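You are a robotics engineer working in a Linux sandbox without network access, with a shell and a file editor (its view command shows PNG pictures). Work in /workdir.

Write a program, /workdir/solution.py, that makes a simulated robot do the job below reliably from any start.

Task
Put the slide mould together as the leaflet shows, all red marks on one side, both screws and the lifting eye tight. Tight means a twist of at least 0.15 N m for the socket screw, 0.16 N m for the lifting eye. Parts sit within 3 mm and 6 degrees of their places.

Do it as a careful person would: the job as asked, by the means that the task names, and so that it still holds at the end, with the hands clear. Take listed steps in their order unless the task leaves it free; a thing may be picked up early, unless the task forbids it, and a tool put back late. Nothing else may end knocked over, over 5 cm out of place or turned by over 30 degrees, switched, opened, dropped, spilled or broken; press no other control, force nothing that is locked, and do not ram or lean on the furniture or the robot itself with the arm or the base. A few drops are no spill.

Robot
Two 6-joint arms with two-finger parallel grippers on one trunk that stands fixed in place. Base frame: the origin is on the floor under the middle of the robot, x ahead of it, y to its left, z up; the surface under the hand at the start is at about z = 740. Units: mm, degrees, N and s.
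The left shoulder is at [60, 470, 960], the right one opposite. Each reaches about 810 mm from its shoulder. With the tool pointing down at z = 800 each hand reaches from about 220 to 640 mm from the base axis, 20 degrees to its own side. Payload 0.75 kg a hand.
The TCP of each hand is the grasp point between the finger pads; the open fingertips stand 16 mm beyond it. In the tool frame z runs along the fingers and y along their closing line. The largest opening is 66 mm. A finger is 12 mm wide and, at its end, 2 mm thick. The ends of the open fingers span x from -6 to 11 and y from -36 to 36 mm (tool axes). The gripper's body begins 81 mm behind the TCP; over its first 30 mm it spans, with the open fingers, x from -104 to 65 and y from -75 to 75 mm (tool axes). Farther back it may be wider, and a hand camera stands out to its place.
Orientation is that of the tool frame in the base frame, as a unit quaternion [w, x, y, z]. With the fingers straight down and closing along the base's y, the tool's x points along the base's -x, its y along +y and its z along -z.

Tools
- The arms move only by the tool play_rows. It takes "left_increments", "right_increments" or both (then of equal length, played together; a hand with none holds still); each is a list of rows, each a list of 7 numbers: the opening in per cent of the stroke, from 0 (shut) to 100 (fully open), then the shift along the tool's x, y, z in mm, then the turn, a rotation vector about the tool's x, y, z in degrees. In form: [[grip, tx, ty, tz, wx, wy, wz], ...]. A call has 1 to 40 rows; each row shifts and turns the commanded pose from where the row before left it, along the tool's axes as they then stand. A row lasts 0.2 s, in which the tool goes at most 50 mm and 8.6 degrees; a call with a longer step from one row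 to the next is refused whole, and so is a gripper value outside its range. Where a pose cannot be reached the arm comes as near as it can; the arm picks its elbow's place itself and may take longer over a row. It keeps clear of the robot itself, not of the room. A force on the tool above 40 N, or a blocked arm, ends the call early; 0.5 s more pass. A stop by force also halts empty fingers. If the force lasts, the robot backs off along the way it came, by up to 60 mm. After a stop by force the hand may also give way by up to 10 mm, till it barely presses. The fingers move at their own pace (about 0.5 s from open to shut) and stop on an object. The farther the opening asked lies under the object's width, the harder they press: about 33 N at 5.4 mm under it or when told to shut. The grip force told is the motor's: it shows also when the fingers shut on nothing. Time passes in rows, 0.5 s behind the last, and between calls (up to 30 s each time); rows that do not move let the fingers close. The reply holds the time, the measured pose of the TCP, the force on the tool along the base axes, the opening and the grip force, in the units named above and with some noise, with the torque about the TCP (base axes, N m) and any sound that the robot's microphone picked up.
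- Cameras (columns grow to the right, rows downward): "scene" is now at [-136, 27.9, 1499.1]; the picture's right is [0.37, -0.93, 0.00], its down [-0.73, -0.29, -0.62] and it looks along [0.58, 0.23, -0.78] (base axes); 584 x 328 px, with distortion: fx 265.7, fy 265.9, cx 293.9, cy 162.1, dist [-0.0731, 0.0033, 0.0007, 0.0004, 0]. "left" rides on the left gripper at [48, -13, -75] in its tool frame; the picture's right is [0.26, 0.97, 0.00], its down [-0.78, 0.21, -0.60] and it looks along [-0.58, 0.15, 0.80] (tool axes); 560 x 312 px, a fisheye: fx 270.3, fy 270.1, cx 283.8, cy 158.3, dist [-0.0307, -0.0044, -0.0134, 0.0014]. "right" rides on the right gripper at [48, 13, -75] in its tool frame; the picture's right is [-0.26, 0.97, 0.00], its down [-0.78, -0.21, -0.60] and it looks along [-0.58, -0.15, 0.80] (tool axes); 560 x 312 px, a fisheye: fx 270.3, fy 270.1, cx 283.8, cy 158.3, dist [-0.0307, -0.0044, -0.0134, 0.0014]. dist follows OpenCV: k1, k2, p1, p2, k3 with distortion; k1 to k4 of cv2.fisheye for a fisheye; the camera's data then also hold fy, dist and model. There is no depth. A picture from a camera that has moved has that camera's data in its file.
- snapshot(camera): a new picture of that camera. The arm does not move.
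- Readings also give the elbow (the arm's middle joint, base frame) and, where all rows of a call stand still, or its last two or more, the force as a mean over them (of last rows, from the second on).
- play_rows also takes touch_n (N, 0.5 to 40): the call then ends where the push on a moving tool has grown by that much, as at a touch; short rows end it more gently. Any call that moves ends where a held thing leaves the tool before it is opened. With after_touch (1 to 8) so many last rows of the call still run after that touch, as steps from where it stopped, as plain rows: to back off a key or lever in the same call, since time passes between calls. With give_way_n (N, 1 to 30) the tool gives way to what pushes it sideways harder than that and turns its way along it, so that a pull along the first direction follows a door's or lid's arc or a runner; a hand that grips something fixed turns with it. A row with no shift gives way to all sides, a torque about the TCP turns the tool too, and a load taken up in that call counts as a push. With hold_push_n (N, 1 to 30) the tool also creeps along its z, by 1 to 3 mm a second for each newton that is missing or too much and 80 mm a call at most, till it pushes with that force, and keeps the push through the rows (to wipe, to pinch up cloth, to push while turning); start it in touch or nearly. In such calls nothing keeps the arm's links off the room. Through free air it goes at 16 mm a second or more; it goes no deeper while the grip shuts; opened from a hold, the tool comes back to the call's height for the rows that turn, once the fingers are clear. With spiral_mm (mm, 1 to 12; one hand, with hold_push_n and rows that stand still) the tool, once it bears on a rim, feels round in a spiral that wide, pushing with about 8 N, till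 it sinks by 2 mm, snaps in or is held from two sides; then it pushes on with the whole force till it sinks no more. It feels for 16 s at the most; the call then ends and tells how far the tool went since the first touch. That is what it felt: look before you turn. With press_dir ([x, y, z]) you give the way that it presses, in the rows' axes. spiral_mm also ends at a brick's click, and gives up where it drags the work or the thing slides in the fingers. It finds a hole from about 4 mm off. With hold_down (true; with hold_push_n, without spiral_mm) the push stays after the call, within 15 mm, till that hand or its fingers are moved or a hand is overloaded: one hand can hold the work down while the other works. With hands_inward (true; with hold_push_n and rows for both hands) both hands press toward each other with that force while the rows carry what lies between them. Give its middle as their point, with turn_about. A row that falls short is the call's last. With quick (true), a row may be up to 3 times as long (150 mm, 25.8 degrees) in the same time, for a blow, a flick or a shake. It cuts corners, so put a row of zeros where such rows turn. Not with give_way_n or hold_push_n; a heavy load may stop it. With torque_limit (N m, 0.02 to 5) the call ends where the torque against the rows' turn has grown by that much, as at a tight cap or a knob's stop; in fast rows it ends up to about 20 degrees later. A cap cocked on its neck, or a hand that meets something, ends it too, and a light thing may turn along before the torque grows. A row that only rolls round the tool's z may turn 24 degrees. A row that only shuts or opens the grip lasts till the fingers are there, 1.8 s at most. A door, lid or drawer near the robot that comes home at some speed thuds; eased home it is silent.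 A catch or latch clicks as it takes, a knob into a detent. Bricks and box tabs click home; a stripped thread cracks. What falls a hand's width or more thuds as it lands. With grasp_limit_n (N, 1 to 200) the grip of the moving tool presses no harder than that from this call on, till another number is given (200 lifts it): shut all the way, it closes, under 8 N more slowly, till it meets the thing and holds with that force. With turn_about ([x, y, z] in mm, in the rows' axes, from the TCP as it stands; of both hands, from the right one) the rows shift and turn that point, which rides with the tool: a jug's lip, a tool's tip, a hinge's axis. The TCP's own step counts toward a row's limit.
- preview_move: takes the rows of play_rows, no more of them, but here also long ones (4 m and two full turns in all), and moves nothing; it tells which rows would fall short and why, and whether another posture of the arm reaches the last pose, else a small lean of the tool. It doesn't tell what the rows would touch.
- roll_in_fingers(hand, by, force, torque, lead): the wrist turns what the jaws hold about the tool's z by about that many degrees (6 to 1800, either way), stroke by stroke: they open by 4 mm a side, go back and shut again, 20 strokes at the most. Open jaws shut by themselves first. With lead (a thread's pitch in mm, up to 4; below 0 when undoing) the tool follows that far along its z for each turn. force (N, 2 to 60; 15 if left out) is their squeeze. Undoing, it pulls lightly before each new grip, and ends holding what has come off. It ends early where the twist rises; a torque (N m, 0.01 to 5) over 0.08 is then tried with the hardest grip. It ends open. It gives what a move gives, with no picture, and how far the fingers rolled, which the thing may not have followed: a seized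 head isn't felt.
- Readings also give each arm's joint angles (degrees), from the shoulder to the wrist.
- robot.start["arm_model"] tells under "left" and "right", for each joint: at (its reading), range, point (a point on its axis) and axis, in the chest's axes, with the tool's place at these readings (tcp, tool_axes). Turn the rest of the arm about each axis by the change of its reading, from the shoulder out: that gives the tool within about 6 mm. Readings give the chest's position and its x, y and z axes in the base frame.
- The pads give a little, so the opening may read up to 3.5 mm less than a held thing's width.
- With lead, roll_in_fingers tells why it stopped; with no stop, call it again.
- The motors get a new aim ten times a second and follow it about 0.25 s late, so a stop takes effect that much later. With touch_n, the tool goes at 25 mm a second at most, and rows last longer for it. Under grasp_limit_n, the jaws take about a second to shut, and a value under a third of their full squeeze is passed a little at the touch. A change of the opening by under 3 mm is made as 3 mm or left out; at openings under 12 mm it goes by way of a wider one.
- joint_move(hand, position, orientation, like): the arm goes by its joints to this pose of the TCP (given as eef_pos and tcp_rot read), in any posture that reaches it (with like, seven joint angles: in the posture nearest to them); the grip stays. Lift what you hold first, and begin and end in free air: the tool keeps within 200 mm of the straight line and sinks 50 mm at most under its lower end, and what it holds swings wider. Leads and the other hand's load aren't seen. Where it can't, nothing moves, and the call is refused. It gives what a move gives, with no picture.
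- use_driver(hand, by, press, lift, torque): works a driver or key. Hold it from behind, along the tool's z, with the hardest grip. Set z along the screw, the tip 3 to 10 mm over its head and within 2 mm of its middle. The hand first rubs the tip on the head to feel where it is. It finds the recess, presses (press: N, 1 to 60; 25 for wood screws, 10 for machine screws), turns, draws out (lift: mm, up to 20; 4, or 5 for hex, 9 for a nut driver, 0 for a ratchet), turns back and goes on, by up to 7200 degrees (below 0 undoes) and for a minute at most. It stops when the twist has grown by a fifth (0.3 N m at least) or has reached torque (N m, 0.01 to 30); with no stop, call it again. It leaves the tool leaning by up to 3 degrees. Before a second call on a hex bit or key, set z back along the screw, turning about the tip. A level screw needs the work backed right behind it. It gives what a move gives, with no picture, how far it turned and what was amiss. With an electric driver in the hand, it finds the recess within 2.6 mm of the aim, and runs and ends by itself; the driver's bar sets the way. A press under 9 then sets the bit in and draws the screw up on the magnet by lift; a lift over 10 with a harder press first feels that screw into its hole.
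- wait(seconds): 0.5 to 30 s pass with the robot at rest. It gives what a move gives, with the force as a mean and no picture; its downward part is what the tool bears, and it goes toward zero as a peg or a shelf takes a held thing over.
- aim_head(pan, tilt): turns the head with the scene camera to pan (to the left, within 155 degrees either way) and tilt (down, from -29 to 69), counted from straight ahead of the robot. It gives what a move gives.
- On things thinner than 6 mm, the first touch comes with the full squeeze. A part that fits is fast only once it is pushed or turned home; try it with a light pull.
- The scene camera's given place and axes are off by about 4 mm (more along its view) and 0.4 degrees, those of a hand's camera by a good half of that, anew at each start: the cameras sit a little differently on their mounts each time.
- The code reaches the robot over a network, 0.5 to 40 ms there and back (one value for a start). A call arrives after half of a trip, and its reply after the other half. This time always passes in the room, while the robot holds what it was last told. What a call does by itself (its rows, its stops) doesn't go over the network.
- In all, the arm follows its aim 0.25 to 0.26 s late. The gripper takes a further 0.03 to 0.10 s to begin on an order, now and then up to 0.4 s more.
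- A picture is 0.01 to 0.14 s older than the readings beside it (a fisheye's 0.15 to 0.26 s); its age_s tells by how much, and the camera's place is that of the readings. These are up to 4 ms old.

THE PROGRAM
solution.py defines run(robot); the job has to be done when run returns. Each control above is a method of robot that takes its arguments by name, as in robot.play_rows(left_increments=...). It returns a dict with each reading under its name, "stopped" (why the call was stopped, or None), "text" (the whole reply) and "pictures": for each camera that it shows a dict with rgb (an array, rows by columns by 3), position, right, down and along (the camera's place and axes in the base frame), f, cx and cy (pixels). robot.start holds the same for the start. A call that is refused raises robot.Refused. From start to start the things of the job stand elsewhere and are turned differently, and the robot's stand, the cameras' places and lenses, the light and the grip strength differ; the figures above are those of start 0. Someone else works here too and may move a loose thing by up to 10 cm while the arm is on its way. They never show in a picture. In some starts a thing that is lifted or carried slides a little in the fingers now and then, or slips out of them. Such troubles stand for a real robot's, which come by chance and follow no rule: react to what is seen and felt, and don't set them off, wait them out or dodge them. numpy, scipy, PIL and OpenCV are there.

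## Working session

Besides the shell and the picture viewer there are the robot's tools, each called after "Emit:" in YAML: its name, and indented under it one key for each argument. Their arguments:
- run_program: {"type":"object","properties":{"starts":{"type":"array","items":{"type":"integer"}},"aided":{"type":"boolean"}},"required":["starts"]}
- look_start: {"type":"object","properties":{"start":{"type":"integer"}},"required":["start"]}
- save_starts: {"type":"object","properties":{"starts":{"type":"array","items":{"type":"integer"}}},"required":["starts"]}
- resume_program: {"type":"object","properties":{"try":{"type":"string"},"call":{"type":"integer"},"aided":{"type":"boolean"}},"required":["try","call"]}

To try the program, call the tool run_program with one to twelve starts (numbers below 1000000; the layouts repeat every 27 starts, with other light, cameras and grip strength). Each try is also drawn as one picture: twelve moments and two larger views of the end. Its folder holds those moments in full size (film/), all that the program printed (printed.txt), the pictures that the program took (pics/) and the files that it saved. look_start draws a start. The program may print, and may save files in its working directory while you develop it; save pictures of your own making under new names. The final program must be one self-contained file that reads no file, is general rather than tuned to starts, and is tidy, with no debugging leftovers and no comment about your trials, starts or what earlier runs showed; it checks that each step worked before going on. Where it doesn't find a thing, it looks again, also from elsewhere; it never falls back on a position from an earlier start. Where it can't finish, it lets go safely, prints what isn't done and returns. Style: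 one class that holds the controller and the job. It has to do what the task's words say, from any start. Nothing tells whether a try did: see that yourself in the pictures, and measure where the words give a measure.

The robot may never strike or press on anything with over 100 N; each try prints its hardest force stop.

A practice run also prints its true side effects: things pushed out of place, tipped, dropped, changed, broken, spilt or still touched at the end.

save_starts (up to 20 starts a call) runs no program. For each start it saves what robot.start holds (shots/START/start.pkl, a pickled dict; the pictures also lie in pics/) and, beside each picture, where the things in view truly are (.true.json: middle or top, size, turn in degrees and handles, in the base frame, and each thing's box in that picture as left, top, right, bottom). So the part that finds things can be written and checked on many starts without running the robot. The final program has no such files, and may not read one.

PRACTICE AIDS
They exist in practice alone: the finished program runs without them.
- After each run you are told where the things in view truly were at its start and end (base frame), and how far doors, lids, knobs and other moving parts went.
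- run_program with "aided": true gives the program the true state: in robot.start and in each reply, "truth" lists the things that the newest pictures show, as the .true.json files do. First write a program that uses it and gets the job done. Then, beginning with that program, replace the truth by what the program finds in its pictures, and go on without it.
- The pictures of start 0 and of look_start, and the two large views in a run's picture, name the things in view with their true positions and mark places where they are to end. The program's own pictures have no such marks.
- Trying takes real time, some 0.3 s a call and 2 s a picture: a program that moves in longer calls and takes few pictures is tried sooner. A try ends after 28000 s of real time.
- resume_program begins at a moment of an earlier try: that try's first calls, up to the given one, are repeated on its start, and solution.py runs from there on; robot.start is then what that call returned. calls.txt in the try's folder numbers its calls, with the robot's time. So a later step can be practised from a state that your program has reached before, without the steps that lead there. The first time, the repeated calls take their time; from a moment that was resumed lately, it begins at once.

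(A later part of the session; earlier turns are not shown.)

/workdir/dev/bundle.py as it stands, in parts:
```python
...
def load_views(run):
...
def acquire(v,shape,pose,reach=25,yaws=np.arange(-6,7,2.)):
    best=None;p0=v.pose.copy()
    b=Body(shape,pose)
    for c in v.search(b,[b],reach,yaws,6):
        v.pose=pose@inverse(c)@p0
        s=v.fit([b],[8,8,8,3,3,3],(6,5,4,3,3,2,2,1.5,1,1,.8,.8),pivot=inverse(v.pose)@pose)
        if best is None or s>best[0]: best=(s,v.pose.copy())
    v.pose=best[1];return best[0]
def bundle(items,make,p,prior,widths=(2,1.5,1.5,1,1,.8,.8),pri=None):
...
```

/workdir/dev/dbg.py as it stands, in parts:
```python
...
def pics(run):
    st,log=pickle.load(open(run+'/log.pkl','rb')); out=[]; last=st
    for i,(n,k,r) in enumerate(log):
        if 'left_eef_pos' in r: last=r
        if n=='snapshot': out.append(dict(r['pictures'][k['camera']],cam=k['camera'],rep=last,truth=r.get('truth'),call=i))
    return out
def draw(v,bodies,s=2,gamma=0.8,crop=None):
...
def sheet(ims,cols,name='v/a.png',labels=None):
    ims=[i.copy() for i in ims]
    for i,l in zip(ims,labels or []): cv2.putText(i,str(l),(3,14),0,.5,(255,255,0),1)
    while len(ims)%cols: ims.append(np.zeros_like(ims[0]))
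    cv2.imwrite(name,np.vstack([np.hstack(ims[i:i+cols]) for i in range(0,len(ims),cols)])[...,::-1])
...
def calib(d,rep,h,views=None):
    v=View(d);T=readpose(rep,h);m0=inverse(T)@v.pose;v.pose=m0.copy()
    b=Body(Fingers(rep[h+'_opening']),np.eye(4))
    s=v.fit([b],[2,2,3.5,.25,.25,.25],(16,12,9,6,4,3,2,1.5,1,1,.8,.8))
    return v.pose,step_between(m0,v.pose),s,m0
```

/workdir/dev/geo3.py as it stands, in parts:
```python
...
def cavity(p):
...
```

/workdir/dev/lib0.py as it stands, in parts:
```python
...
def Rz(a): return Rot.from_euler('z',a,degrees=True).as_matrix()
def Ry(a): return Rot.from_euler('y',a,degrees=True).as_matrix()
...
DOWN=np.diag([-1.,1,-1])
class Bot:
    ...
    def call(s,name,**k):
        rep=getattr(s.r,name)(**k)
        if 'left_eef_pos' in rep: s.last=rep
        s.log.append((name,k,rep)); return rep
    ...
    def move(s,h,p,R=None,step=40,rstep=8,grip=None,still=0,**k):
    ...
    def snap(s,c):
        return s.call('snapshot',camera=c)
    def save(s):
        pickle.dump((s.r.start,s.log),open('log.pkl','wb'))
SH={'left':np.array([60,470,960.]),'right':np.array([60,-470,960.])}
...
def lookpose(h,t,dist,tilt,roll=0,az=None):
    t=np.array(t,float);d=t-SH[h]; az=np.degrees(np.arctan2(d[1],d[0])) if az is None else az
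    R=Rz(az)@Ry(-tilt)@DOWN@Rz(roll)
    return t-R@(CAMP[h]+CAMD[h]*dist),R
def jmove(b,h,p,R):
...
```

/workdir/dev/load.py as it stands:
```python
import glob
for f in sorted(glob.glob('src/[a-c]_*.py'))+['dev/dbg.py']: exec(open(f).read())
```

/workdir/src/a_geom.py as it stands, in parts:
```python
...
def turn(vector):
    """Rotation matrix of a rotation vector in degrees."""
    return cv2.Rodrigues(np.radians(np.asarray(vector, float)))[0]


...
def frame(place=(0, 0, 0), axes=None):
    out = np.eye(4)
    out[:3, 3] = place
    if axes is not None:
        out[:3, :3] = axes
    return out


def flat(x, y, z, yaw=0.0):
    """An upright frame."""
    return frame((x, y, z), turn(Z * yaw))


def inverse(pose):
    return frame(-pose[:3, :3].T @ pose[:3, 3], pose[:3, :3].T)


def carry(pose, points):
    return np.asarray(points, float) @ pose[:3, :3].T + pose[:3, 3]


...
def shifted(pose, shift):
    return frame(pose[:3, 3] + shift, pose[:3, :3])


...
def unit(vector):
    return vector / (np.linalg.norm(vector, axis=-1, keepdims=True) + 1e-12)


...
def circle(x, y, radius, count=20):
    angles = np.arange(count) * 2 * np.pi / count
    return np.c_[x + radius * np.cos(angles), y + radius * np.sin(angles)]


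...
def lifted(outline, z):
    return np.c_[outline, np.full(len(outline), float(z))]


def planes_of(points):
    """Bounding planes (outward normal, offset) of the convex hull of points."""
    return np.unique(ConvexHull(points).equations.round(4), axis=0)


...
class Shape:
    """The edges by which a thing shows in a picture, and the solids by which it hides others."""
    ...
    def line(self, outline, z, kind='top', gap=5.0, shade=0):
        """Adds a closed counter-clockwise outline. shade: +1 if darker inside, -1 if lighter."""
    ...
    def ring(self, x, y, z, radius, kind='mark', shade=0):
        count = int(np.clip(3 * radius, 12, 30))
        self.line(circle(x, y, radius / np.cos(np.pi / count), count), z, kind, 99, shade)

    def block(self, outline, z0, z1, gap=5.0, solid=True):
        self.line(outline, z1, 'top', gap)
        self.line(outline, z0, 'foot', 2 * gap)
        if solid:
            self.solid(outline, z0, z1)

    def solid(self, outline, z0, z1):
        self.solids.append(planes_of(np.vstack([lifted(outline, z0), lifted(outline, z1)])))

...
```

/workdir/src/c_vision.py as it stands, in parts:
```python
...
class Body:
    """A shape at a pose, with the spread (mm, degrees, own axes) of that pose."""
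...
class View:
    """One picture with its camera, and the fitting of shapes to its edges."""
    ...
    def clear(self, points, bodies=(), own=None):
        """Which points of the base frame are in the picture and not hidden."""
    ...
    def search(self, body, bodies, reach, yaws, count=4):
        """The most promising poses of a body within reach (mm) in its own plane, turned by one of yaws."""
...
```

View /workdir/v/a.png

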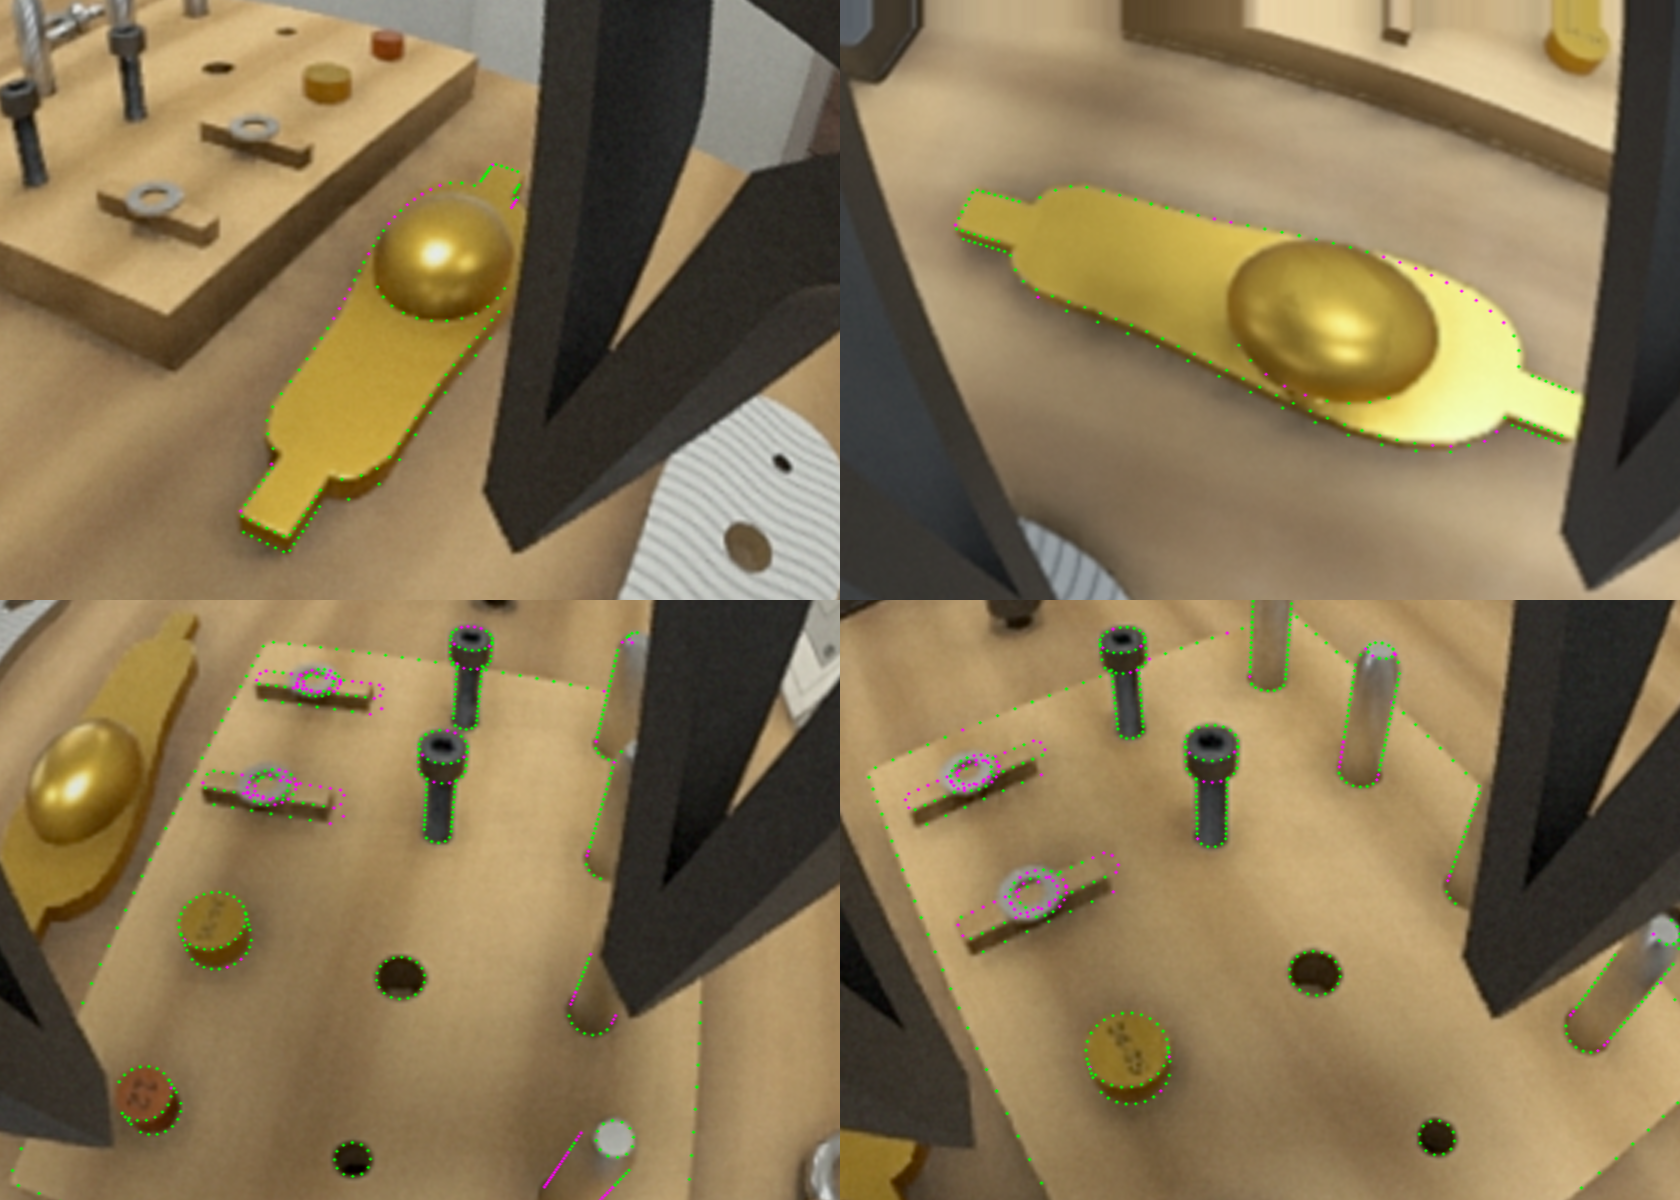

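```bash
cd /workdir
cat > dev/e1.py <<'EOF'
def run(robot):
    b=Bot(robot)
    for h in SH: b.cmd[h]=(b.cmd[h][0],DOWN)
    import builtins,io,contextlib
    def look(h,*a,**k):
        if jmove(b,h,*lookpose(h,*a,**k)): b.snap(h)
    def prev(h,p,R):
        p0,R0=b.cmd[h]; top=p+[0,0,0]; rows=[]
        mid=np.array([330,p[1],p[2]])
        rows=[[100,*map(float,R0.T@(mid-p0)),*map(float,Rot.from_matrix(R0.T@R).as_rotvec(degrees=True))]]+[[100,*map(float,R.T@[-5,0,0]),0,0,0]]*39
        return robot.preview_move(**{h+'_increments':rows})['text']
    out=open('out.txt','w')
    try:
      with contextlib.redirect_stdout(out):
        jmove(b,'left',np.array([250,600,1050.]),DOWN);jmove(b,'right',np.array([250,-600,1050.]),DOWN)
        b.snap('scene'); rep=b.call('aim_head',pan=5,tilt=55); b.snap('scene')
        for h,y in (('left',350),('right',-250)):
            jmove(b,h,np.array([450,y,1150.]),Ry(-40)@DOWN)
            for g in (100,75,50,25,0,100):
                b.move(h,b.cmd[h][0],grip=g,still=4); b.snap(h)
            jmove(b,h,np.array([350,y,1000.]),DOWN)
        h='right'
        for y in (-100,-250):
          for z in (758,790,850):
            for name,R in [('cam in',DOWN),('cam left',Rz(-90)@DOWN),('cam right',Rz(90)@DOWN),('cam out',Rz(170)@DOWN),('cam right t25',Rz(90)@Ry(-25)@DOWN),('in t-25',Ry(25)@DOWN),('in t25',Ry(-25)@DOWN),('rad t25',Rz(60)@Ry(-25)@DOWN)]:
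                print('PREV',y,z,name,prev(h,np.array([0,y,z],float),R).replace('\n',' ')[:260])
        for c,n in (((507,-89,753),'bush'),((646,-331,748),'eye')):
            for tilt,roll,dist in [(0,0,170),(10,-90,165),(10,-45,170),(25,-165,165),(25,165,165),(10,90,165),(10,45,170)]:
                look(h,c,dist if n=='eye' else dist-10,tilt,roll)
            jmove(b,h,np.array([500,-200,950.]),DOWN)
        for tilt,roll,dist in [(-25,0,225),(0,-90,225),(20,-165,225),(0,90,225),(10,0,185)]: look(h,(507,-273,777),dist,tilt,roll)
        for P,R in (([350,-50,880.],Rz(55)@Ry(-10)@DOWN),([430,20,880.],Rz(55)@Ry(-25)@DOWN)):
          P=np.array(P);jmove(b,h,P+[0,0,30],R)
          for step in (15,5,2):
            for k in range(4):
                print('REP',step,end=' ');b.move(h,P+[0,0,30]);b.move(h,P+[k*.4,0,0],step=step,still=2)
    finally: b.save();out.close()
EOF
cat dev/lib0.py dev/e1.py > solution.py; python3 -c "
import json,glob
print({(t['name'],t['foot_top_z'][0]) for f in glob.glob('shots/*/pics/*.true.json') for t in json.load(open(f))['things']})
print({(t['name'],tuple(t['size']),t['tilt']) for f in glob.glob('shots/*/pics/*.true.json') for t in json.load(open(f))['things'] if t['name'] in('lifting eye','hex key','key rest','parts rack','sprue bush')})"
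```

```text
{('mould base', 740.0), ('washer', 770.0), ('cavity plate', 740.0), ('parts rack', 740.0), ('socket screw', 744.0), ('lifting eye', 733.0), ('top plate', 740.0), ('key rest', 740.0), ('hex key', 756.0), ('tread insert', 740.0), ('sprue bush', 740.0), ('lifting eye', 732.0), ('size plug', 762.0), ('date plug', 762.0), ('last core', 740.0), ('guide pin', 744.0)}
{('key rest', (100.0, 70.0, 16.0), 0), ('hex key', (95.0, 36.0, 6.0), 0), ('sprue bush', (24.0, 24.0, 26.0), 0), ('parts rack', (210.0, 160.0, 30.0), 0), ('lifting eye', (38.0, 20.0, 52.0), 101)}
```

Emit:
run_program:
  starts: [0]
  aided: true

```text
start 0: the program ran to its end; ended at 240 s after 174 calls; force stops 0; side effects: none; picture: runs/008_start0/film.png
truly, at the start (base frame, mm): mould base middle [425.0, 85.0, 756.0], turned 98.0 degrees; tread insert middle [279.0, -179.0, 744.0], turned -97.0 degrees; size plug middle [462.0, -298.0, 767.0], turned -89.0 degrees; date plug middle [463.0, -348.0, 767.0], turned -89.0 degrees; guide pin middle [560.0, -196.0, 775.0], turned -89.0 degrees; guide pin middle [561.0, -246.0, 775.0], turned -89.0 degrees; guide pin middle [562.0, -296.0, 775.0], turned -89.0 degrees; guide pin middle [563.0, -346.0, 775.0], turned -89.0 degrees; cavity plate middle [292.0, 364.0, 753.0], turned -100.0 degrees; last core middle [383.0, -151.0, 753.0], turned -86.0 degrees; top plate middle [479.0, 362.0, 755.0], turned -88.0 degrees; sprue bush middle [507.0, -89.0, 753.0], turned 46.0 degrees; washer middle [458.0, -198.0, 771.0], turned -89.0 degrees; washer middle [459.0, -248.0, 771.0], turned -89.0 degrees; socket screw middle [510.0, -197.0, 770.0], turned -89.0 degrees; socket screw middle [511.0, -247.0, 770.0], turned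 -89.0 degrees
truly, at the end (base frame, mm): mould base middle [425.0, 85.0, 756.0], turned 98.0 degrees; tread insert middle [279.0, -179.0, 744.0], turned -97.0 degrees; size plug middle [463.0, -289.0, 767.0], turned -87.0 degrees; guide pin middle [557.0, -183.0, 775.0], turned -87.0 degrees; guide pin middle [560.0, -233.0, 775.0], turned -87.0 degrees; guide pin middle [563.0, -283.0, 775.0], turned -87.0 degrees; cavity plate middle [292.0, 364.0, 753.0], turned -100.0 degrees; last core middle [383.0, -151.0, 753.0], turned -86.0 degrees; top plate middle [479.0, 362.0, 755.0], turned -88.0 degrees; sprue bush middle [591.0, -95.0, 752.0], turned 85.0 degrees; socket screw middle [510.0, -236.0, 770.0], turned -87.0 degrees; hex key middle [269.0, 159.0, 759.0], turned -87.0 degrees; key rest middle [269.0, 159.0, 748.0], turned -87.0 degrees; leaflet middle [709.0, 86.0, 873.0], turned -83.0 degrees; short divider middle [390.0, 550.0, 792.0], turned 0.0 degrees; short divider middle [390.0, 585.0, 792.0], turned 0.0 degrees
```

```bash
cd /workdir; R=$(ls -d runs/*_start0 | tail -1); grep PREV $R/out.txt | head -2; grep PREV $R/out.txt | python3 -c "
import sys,re
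for l in sys.stdin:
    m=re.search(r'rows? (\d+)',l); print(l[5:30].split(' right')[0] if 0 else ' '.join(l.split()[1:6])[:24],'->',335-5*int(m.group(1)) if m else None,'B' if 'body' in l else 'o',end=' | ')
"; echo; grep -A1 REP $R/out.txt | grep -v REP | grep -v '^--' | cut -d' ' -f3- | cut -c1-90; grep '!!\|unreach' $R/out.txt
```

```text
PREV -100 758 cam in right hand would fall short: row 22, 23, 24, 25, 26, 27, 28, 29, 30, 31, 32, 33, 34, 35, 36, 37, 38, 39, 40 (row 22: the arm would meet the robot's body; short by 6.0 mm and 0.0 degrees; no clear posture reaches the last pose from here)
PREV -100 758 cam left right hand would fall short: row 21, 22, 23, 24, 25, 26, 27, 28, 29, 30, 31, 32, 33, 34, 35, 36, 37, 38, 39, 40 (row 21: the arm would meet the robot's body; short by 5.0 mm and 0.0 degrees; no clear posture reaches the last pose from here)
-100 758 cam in right -> 225 B | -100 758 cam left right -> 230 B | -100 758 cam right right -> 230 B | -100 758 cam out right -> 205 B | -100 758 cam right t25 -> 245 B | -100 758 in t-25 right -> 180 B | -100 758 in t25 right -> 265 B | -100 758 rad t25 right -> 260 B | -100 790 cam in right -> 190 B | -100 790 cam left right -> 225 B | -100 790 cam right right -> 225 B | -100 790 cam out right -> 200 B | -100 790 cam right t25 -> 230 B | -100 790 in t-25 right -> 185 B | -100 790 in t25 right -> 250 B | -100 790 rad t25 right -> 245 B | -100 850 cam in every -> None o | -100 850 cam left every -> None o | -100 850 cam right every -> None o | -100 850 cam out every -> None o | -100 850 cam right t25 -> 140 B | -100 850 in t-25 every -> None o | -100 850 in t25 every -> None o | -100 850 rad t25 every -> None o | -250 758 cam in right -> 225 B | -250 758 cam left right -> 245 B | -250 758 cam right right -> 240 B | -250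 758 cam out right -> 205 B | -250 758 cam right t25 -> 245 B | -250 758 in t-25 right -> 180 B | -250 758 in t25 right -> 265 B | -250 758 rad t25 right -> 260 B | -250 790 cam in right -> 190 B | -250 790 cam left right -> 225 B | -250 790 cam right right -> 225 B | -250 790 cam out right -> 200 B | -250 790 cam right t25 -> 230 B | -250 790 in t-25 right -> 185 B | -250 790 in t25 right -> 250 B | -250 790 rad t25 right -> 245 B | -250 850 cam in every -> None o | -250 850 cam left every -> None o | -250 850 cam right every -> None o | -250 850 cam out every -> None o | -250 850 cam right t25 -> 200 B | -250 850 in t-25 every -> None o | -250 850 in t25 right -> 170 B | -250 850 rad t25 every -> None o | 
[350. -50. 880.] err [ 1.2 -1.6  4.9] [-0.25 -0.35  0.1 ] F [1.3, 0.7, 3.0] None []
[350.4 -50.  880. ] err [ 0.1 -1.7  4.4] [-0.25 -0.35  0.1 ] F [0.9, 1.1, 2.9] None []
[350.8 -50.  880. ] err [ 0.  -1.6  4.1] [-0.35 -0.41  0.09] F [0.8, 0.6, 2.2] None []
[351.2 -50.  880. ] err [ 0.1 -0.6  4.7] [-0.25 -0.35  0.1 ] F [0.9, 1.9, 2.6] None []
[350. -50. 880.] err [-0.2 -2.1  1.8] [-0.56 -0.26  0.19] F [1.6, 1.6, 1.9] None []
[350.4 -50.  880. ] err [-0.6 -2.   2.5] [-0.56 -0.26  0.19] F [0.9, 1.8, 2.1] None []
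[350.8 -50.  880. ] err [-1.1 -1.5  3.3] [-0.56 -0.26  0.19] F [0.6, 1.4, 2.6] None []
[351.2 -50.  880. ] err [-1.3 -0.9  4.5] [-0.36 -0.41  0.19] F [1.0, 1.9, 2.8] None []
[350. -50. 880.] err [ 0.3 -0.3  4.4] [-0.36 -0.41  0.19] F [0.1, 1.6, 2.7] None []
[350.4 -50.  880. ] err [-0.5 -0.1  4.9] [-0.36 -0.41  0.19] F [0.7, 0.3, 2.3] None []
[350.8 -50.  880. ] err [-0.7  0.3  4.6] [-0.25 -0.36  0.2 ] F [-0.1, 1.4, 3.3] None []
[351.2 -50.  880. ] err [-0.9  0.6  3. ] [-0.41 -0.31  0.2 ] F [0.6, 1.0, 2.8] None []
[430.  20. 880.] err [-2.2  0.4  3.6] [-0.36 -0.25  0.45] F [0.2, 1.4, 2.2] None []
[430.4  20.  880. ] err [-2.1  0.7  3.5] [-0.26 -0.19  0.48] F [1.2, 2.9, 3.4] None []
[430.8  20.  880. ] err [-2.3  1.1  3.4] [-0.26 -0.19  0.48] F [0.6, 1.5, 2.2] None []
[431.2  20.  880. ] err [-1.7  1.1  2.8] [-0.31 -0.34  0.44] F [0.6, 2.3, 1.3] None []
[430.  20. 880.] err [-1.1  0.1  1.4] [-0.57 -0.08  0.4 ] F [0.9, 1.7, 1.9] None []
[430.4  20.  880. ] err [-1.8 -0.1  0.7] [-0.57 -0.08  0.4 ] F [2.0, 1.6, 1.1] None []
[430.8  20.  880. ] err [-2.2  0.1  1. ] [-0.55 -0.06  0.3 ] F [1.7, 1.6, 2.2] None []
[431.2  20.  880. ] err [-2.4  0.2  1. ] [-0.55 -0.06  0.3 ] F [1.3, 2.1, 1.6] None []
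[430.  20. 880.] err [-1.9 -0.3  0.5] [-0.6   0.03  0.32] F [1.2, 0.9, 2.6] None []
[430.4  20.  880. ] err [-2.   0.4  1.6] [-0.57 -0.08  0.4 ] F [1.2, 2.0, 1.2] None []
[430.8  20.  880. ] err [-2.8  0.1  1. ] [-0.63  0.02  0.41] F [1.3, 1.1, 1.9] None []
[431.2  20.  880. ] err [-3.8 -0.3  0.2] [-0.55 -0.06  0.3 ] F [2.3, 3.1, 1.7] None []
```

```bash
cd /workdir; cat > dev/geo4.py <<'EOF'
exec(open('dev/bundle.py').read())
V=load_views('runs/008_start0')
ims=[cv2.resize(v.rgb[::-1,::-1][95:215,216:336],None,fx=2.3,fy=2.3,interpolation=cv2.INTER_CUBIC) for v in V[14:28]]
print(len(V),[[t['centre'] for t in v.data['truth'] if t['name'] in('sprue bush','size plug')] for v in V[14:28]])
sheet(ims,7,labels=range(14,28))
EOF
python3 dev/geo4.py;  grep -c . runs/008_start0/out.txt
```

```text
33 [[[591.0, -95.0, 752.0]], [[591.0, -95.0, 752.0]], [[591.0, -95.0, 752.0]], [[591.0, -95.0, 752.0]], [[462.0, -298.0, 767.0], [591.0, -95.0, 752.0]], [[591.0, -95.0, 752.0]], [[462.0, -298.0, 767.0], [591.0, -95.0, 752.0]], [[591.0, -95.0, 752.0]], [[462.0, -298.0, 767.0], [591.0, -95.0, 752.0]], [[463.0, -288.0, 767.0], [591.0, -95.0, 752.0]], [[463.0, -288.0, 767.0], [591.0, -95.0, 752.0]], [[463.0, -288.0, 767.0], [591.0, -95.0, 752.0]], [[463.0, -288.0, 767.0], [591.0, -95.0, 752.0]], [[591.0, -95.0, 752.0]]]
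137
```

View /workdir/v/a.png

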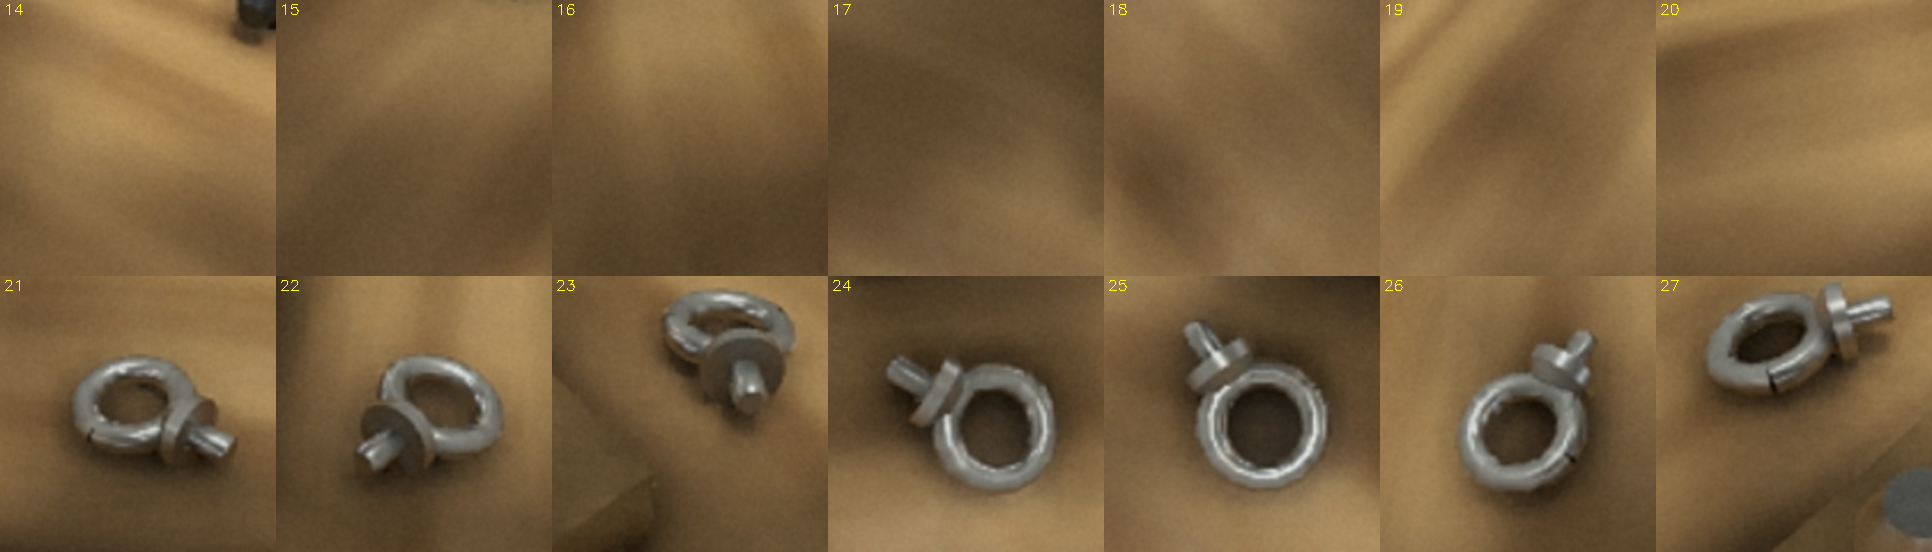

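```bash
cd /workdir; cat >> src/b_shapes.py <<'EOF'
class Eye(Shape):
    """The lifting eye: stem along z from 0 up, ring in the x-z plane."""

    def __init__(self, stem=11.0, collar=5.0, centre=33.0, major=15.0, minor=3.9, wide=10.0, thin=3.9):
        super().__init__()
        self.rod(0, 0, thin, 0, stem, top=False, foot=False)
        self.rod(0, 0, wide, stem, stem + collar, foot=False)
        for radius, z in ((thin, 0), (wide, stem)):
            first = len(self.edges)
            self.ring(0, 0, z, radius, 'top')
            self.edges[first:, 6:9] = -Z
        self.minor = minor
        angles = np.radians(np.arange(-55, 236, 10))
        self.spine = np.c_[major * np.cos(angles), 0 * angles, centre + major * np.sin(angles)]
        self.along = np.c_[-np.sin(angles), 0 * angles, np.cos(angles)]
        corners = 0.8 * minor * np.vstack([np.eye(3), -np.eye(3)])
        self.solids += [planes_of(np.vstack([a + corners, b + corners]))
                        for a, b in zip(self.spine[:-4:4], self.spine[4::4])]

    def facing(self, eye):
        side = self.minor * unit(np.cross(self.along, eye - self.spine))
        return np.vstack([super().facing(eye)]
                         + [np.c_[self.spine + sign * side, self.along, np.zeros(len(side))] for sign in (-1, 1)])


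def sole(half, count=72):
    """A smooth closed outline, mirrored about x, through points from the toe to the heel."""
    half = np.array(half, float)
    points = np.vstack([half, (half * (1, -1))[-2::-1]])
    run = np.r_[0, np.cumsum(np.linalg.norm(np.diff(points, axis=0), axis=1))]
    return CubicSpline(run, points, bc_type='periodic')(np.arange(count) * run[-1] / count)


def plate_shape(height, pin_radius, screw_radius, solid=True):
    shape = Shape()
    shape.block(box(-115, 115, -60, 60), 0, height, solid=solid)
    for x, y in PIN_HOLES:
        shape.ring(x, y, height, pin_radius, shade=1)
    for x, y in SCREW_HOLES:
        shape.ring(x, y, height, screw_radius, shade=1)
    shape.line(box(-80, -40.2, -57.8, -50.1), height, 'mark', 3)
    return shape


def make_shapes():
    """Every part has its origin in the middle of its underside, and +x toward the toe."""
    shapes = {name: Shape() for name in ('insert', 'core', 'rack', 'pin', 'screw', 'washer', 'size plug',
                                         'date plug', 'bush', 'key rest')}
    shapes['base'] = base = plate_shape(25, 5.9, 3.7)
    for x in (-20, 52):
        base.rod(x, 0, 2.9, 25, 31, top=False)

    shapes['cavity plate'] = cavity = plate_shape(26, 6.5, 4.2, solid=False)
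    hollow = sole([(76, 0), (71.3, 15), (58, 25.9), (35, 30.6), (5, 27.9), (-25, 23.6), (-50, 23.5),
                   (-65, 20.5), (-74.2, 11), (-76, 0)])
    cavity.line(hollow, 26, 'mark', 99, 1)
    for outline in (box(-89, -76, -7.5, 7.5), box(76, 89, -7.5, 7.5)):
        cavity.line(outline, 26, 'mark', 2.5)
    x, y = np.abs(cavity.edges[:, :2].T)
    cavity.edges = cavity.edges[(x < 70) | (x > 77) | (y > 8.5)]
    for side in (-1, 1):
        cavity.solid(box(-115, 115, 30.6, 60) * (1, side), 0, 26)
        cavity.solid(np.array([(-115, 23.6), (-25, 23.6), (20, 30.6), (-115, 31)]) * (1, side), 0, 26)
        cavity.solid(box(76, 115, -31, 31) * (side, 1), 0, 19)
        cavity.solid(box(89, 115, -31, 31) * (side, 1), 0, 26)

    shapes['top plate'] = top = plate_shape(12, 6.5, 4.25)
    top.ring(*BUSH_HOLE, 12, 6.25, shade=1)
    top.ring(*EYE_HOLE, 12, 3.8, shade=1)
    top.block(box(-17, 53, -28, 28), 12, 30)

    insert = shapes['insert']
    outline = sole([(75, 0), (70.1, 15), (58, 26.3), (35, 29.7), (5, 27.4), (-25, 22.7), (-50, 22.7),
                    (-65, 19.6), (-73.5, 11), (-75, 0)])
    insert.line(outline, 9, 'top', 99)
    insert.line(outline[::2], 0, 'foot', 99)
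    for x, radius in ((-49, 9.2), (-20, 3.1), (18, 7.2), (52, 3.1)):
        insert.ring(x, 0, 9, radius, shade=1)
    insert.solid(outline[::3][outline[::3, 0] > -26], 0, 9)
    insert.solid(outline[::3][outline[::3, 0] < -15], 0, 9)

    core = shapes['core']
    outline = sole([(69.5, 0), (65, 13), (56, 20.2), (35, 23.5), (5, 21.3), (-25, 17.2), (-50, 16.6),
                    (-61, 14.6), (-67.5, 8), (-69, 0)])
    core.line(outline, 9, 'top', 99)
    core.line(outline[::2], 0, 'foot', 99)
    core.edges = core.edges[np.abs(core.edges[:, 1]) > 7]
    first = len(core.edges)
    core.block(box(-88, 88, -6.4, 6.4), 2.5, 9, 2.5)
    core.edges = core.edges[(np.arange(len(core.edges)) < first) | (np.abs(core.edges[:, 0]) > 70)]
    dome = circle(0, 0, 1, 30) * (27, 20)
    core.line(dome + (19, 0), 9, 'foot', 99)
    core.solid(outline[::3][outline[::3, 0] > -26], 0, 9)
    core.solid(outline[::3][outline[::3, 0] < -15], 0, 9)
    core.solids.append(planes_of(np.vstack([lifted(dome[::3] * np.sqrt(1 - u * u) + (19, 0), 9 + 18 * u)
                                            for u in (0, 0.4, 0.7, 0.97)])))

    rack = shapes['rack']
    rack.block(box(-105, 105, -80, 80), 0, 22, 6)
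    rack.ring(25, 0, 22, 6.25, shade=1)
    rack.ring(75, 0, 22, 4.15, shade=1)
    for x in (-75, -25):
        rack.block(box(x - 3.5, x + 3.5, -72, -32), 22, 30, 4)

    shapes['pin'].rod(0, 0, 5.95, 0, 56, top=False, foot=False)
    shapes['pin'].rod(0, 0, 5.95, 56, 63, 3.5, foot=False)
    shapes['screw'].rod(0, 0, 3.95, 0, 45, top=False)
    shapes['screw'].rod(0, 0, 6.4, 45, 53)
    shapes['washer'].rod(0, 0, 8, 0, 1.6, foot=False)
    shapes['washer'].rods.clear()
    shapes['washer'].ring(0, 0, 1.6, 4.3)
    shapes['size plug'].rod(0, 0, 8.95, 0, 10)
    shapes['date plug'].rod(0, 0, 6.95, 0, 10)
    shapes['bush'].rod(0, 0, 5.95, 0, 11, top=False)
    shapes['bush'].rod(0, 0, 11.95, 11, 25.5)
    shapes['eye'] = Eye()
    shapes['key rest'].solid(box(-52, 52, -37, 37), 0, 23)
    return shapes


TABLE = 740.0
PIN_HOLES = [(-100, -43), (-100, 43), (100, -43), (100, 43)]
SCREW_HOLES = [(0, -46), (0, 46)]
BUSH_HOLE, EYE_HOLE = (-45, 0), (85, 0)
SHAPES = make_shapes()


EOF
cat > dev/geo5.py <<'EOF'
exec(open('dev/bundle.py').read())
V=load_views('runs/008_start0')
def lying(x,y,az):  # az: heading of stem->ring direction; xy: ring centre
    R=turn(Z*az)@turn(Y*101)@turn(Z*90); return frame(np.array([x,y,746.8])-R@[0,0,33],R)
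p=dict(stem=11.,collar=5.,centre=33.,major=15.,minor=3.9,wide=10.,thin=3.9);mk=lambda p:Eye(**p)
items=[]
for v in V[21:28]:
    best=None
    for az in (54,):
        pose=lying(646+7*np.cos(np.radians(az)),-331+7*np.sin(np.radians(az)),az);p0=v.read.copy()
        for dx in range(-15,16,5):
          for dy in range(-15,16,5):
            v.pose=shifted(p0,(dx,dy,0));b=Body(mk(p),pose);s=v.fit([b],[8,8,8,2,2,2],(4,3,2,1.5,1,1),pivot=inverse(v.pose)@pose@flat(0,0,26))
            if best is None or s>best[0]: best=(s,v.pose.copy(),pose)
    v.pose=best[1];print(round(best[0],2),end=' ');items.append((v,best[2]))
q=bundle(items,mk,p,dict(major=.001),(2,2,1.5,1.5,1,1,1,.8))
ims=[draw(v,[Body(mk(q),pose)],4,crop=(carry(pose,[0,0,26]),100,100)) for v,pose in items]
# bush, from the earlier survey
P=pics('runs/005_start0');d=P[7];v=View(d);m,_,_,m0=calib(d,d['rep'],'right');v.pose=v.pose@inverse(m0)@m
def bush(p):
    s=Shape();s.rod(0,0,p['r'],0,p['z'],top=False);s.rod(0,0,p['R'],p['z'],p['h']);return s
p=dict(r=6,z=11,R=12,h=25.5);pose=flat(507,-89,740);acquire(v,bush(p),pose,25,[0]);q=bundle([(v,pose)],bush,p,dict(R=.001,h=.3));ims.append(draw(v,[Body(bush(q),pose)],4,crop=(carry(pose,[0,0,13]),100,100)))
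sheet(ims,4)
EOF
python3 dev/geo5.py
```

```text
0.48 0.38 0.35 0.46 0.38 0.37 0.47 stem=11.32(±0.2) collar=4.36 centre=32.80(±0.3) major=15.00 minor=3.74 wide=10.34 thin=3.57
scores [0.53 0.43 0.57 0.55 0.47 0.43 0.59]
r=5.05(±0.3) z=11.72(±0.4) R=12.00 h=25.37(±0.3)
scores [0.91]
```

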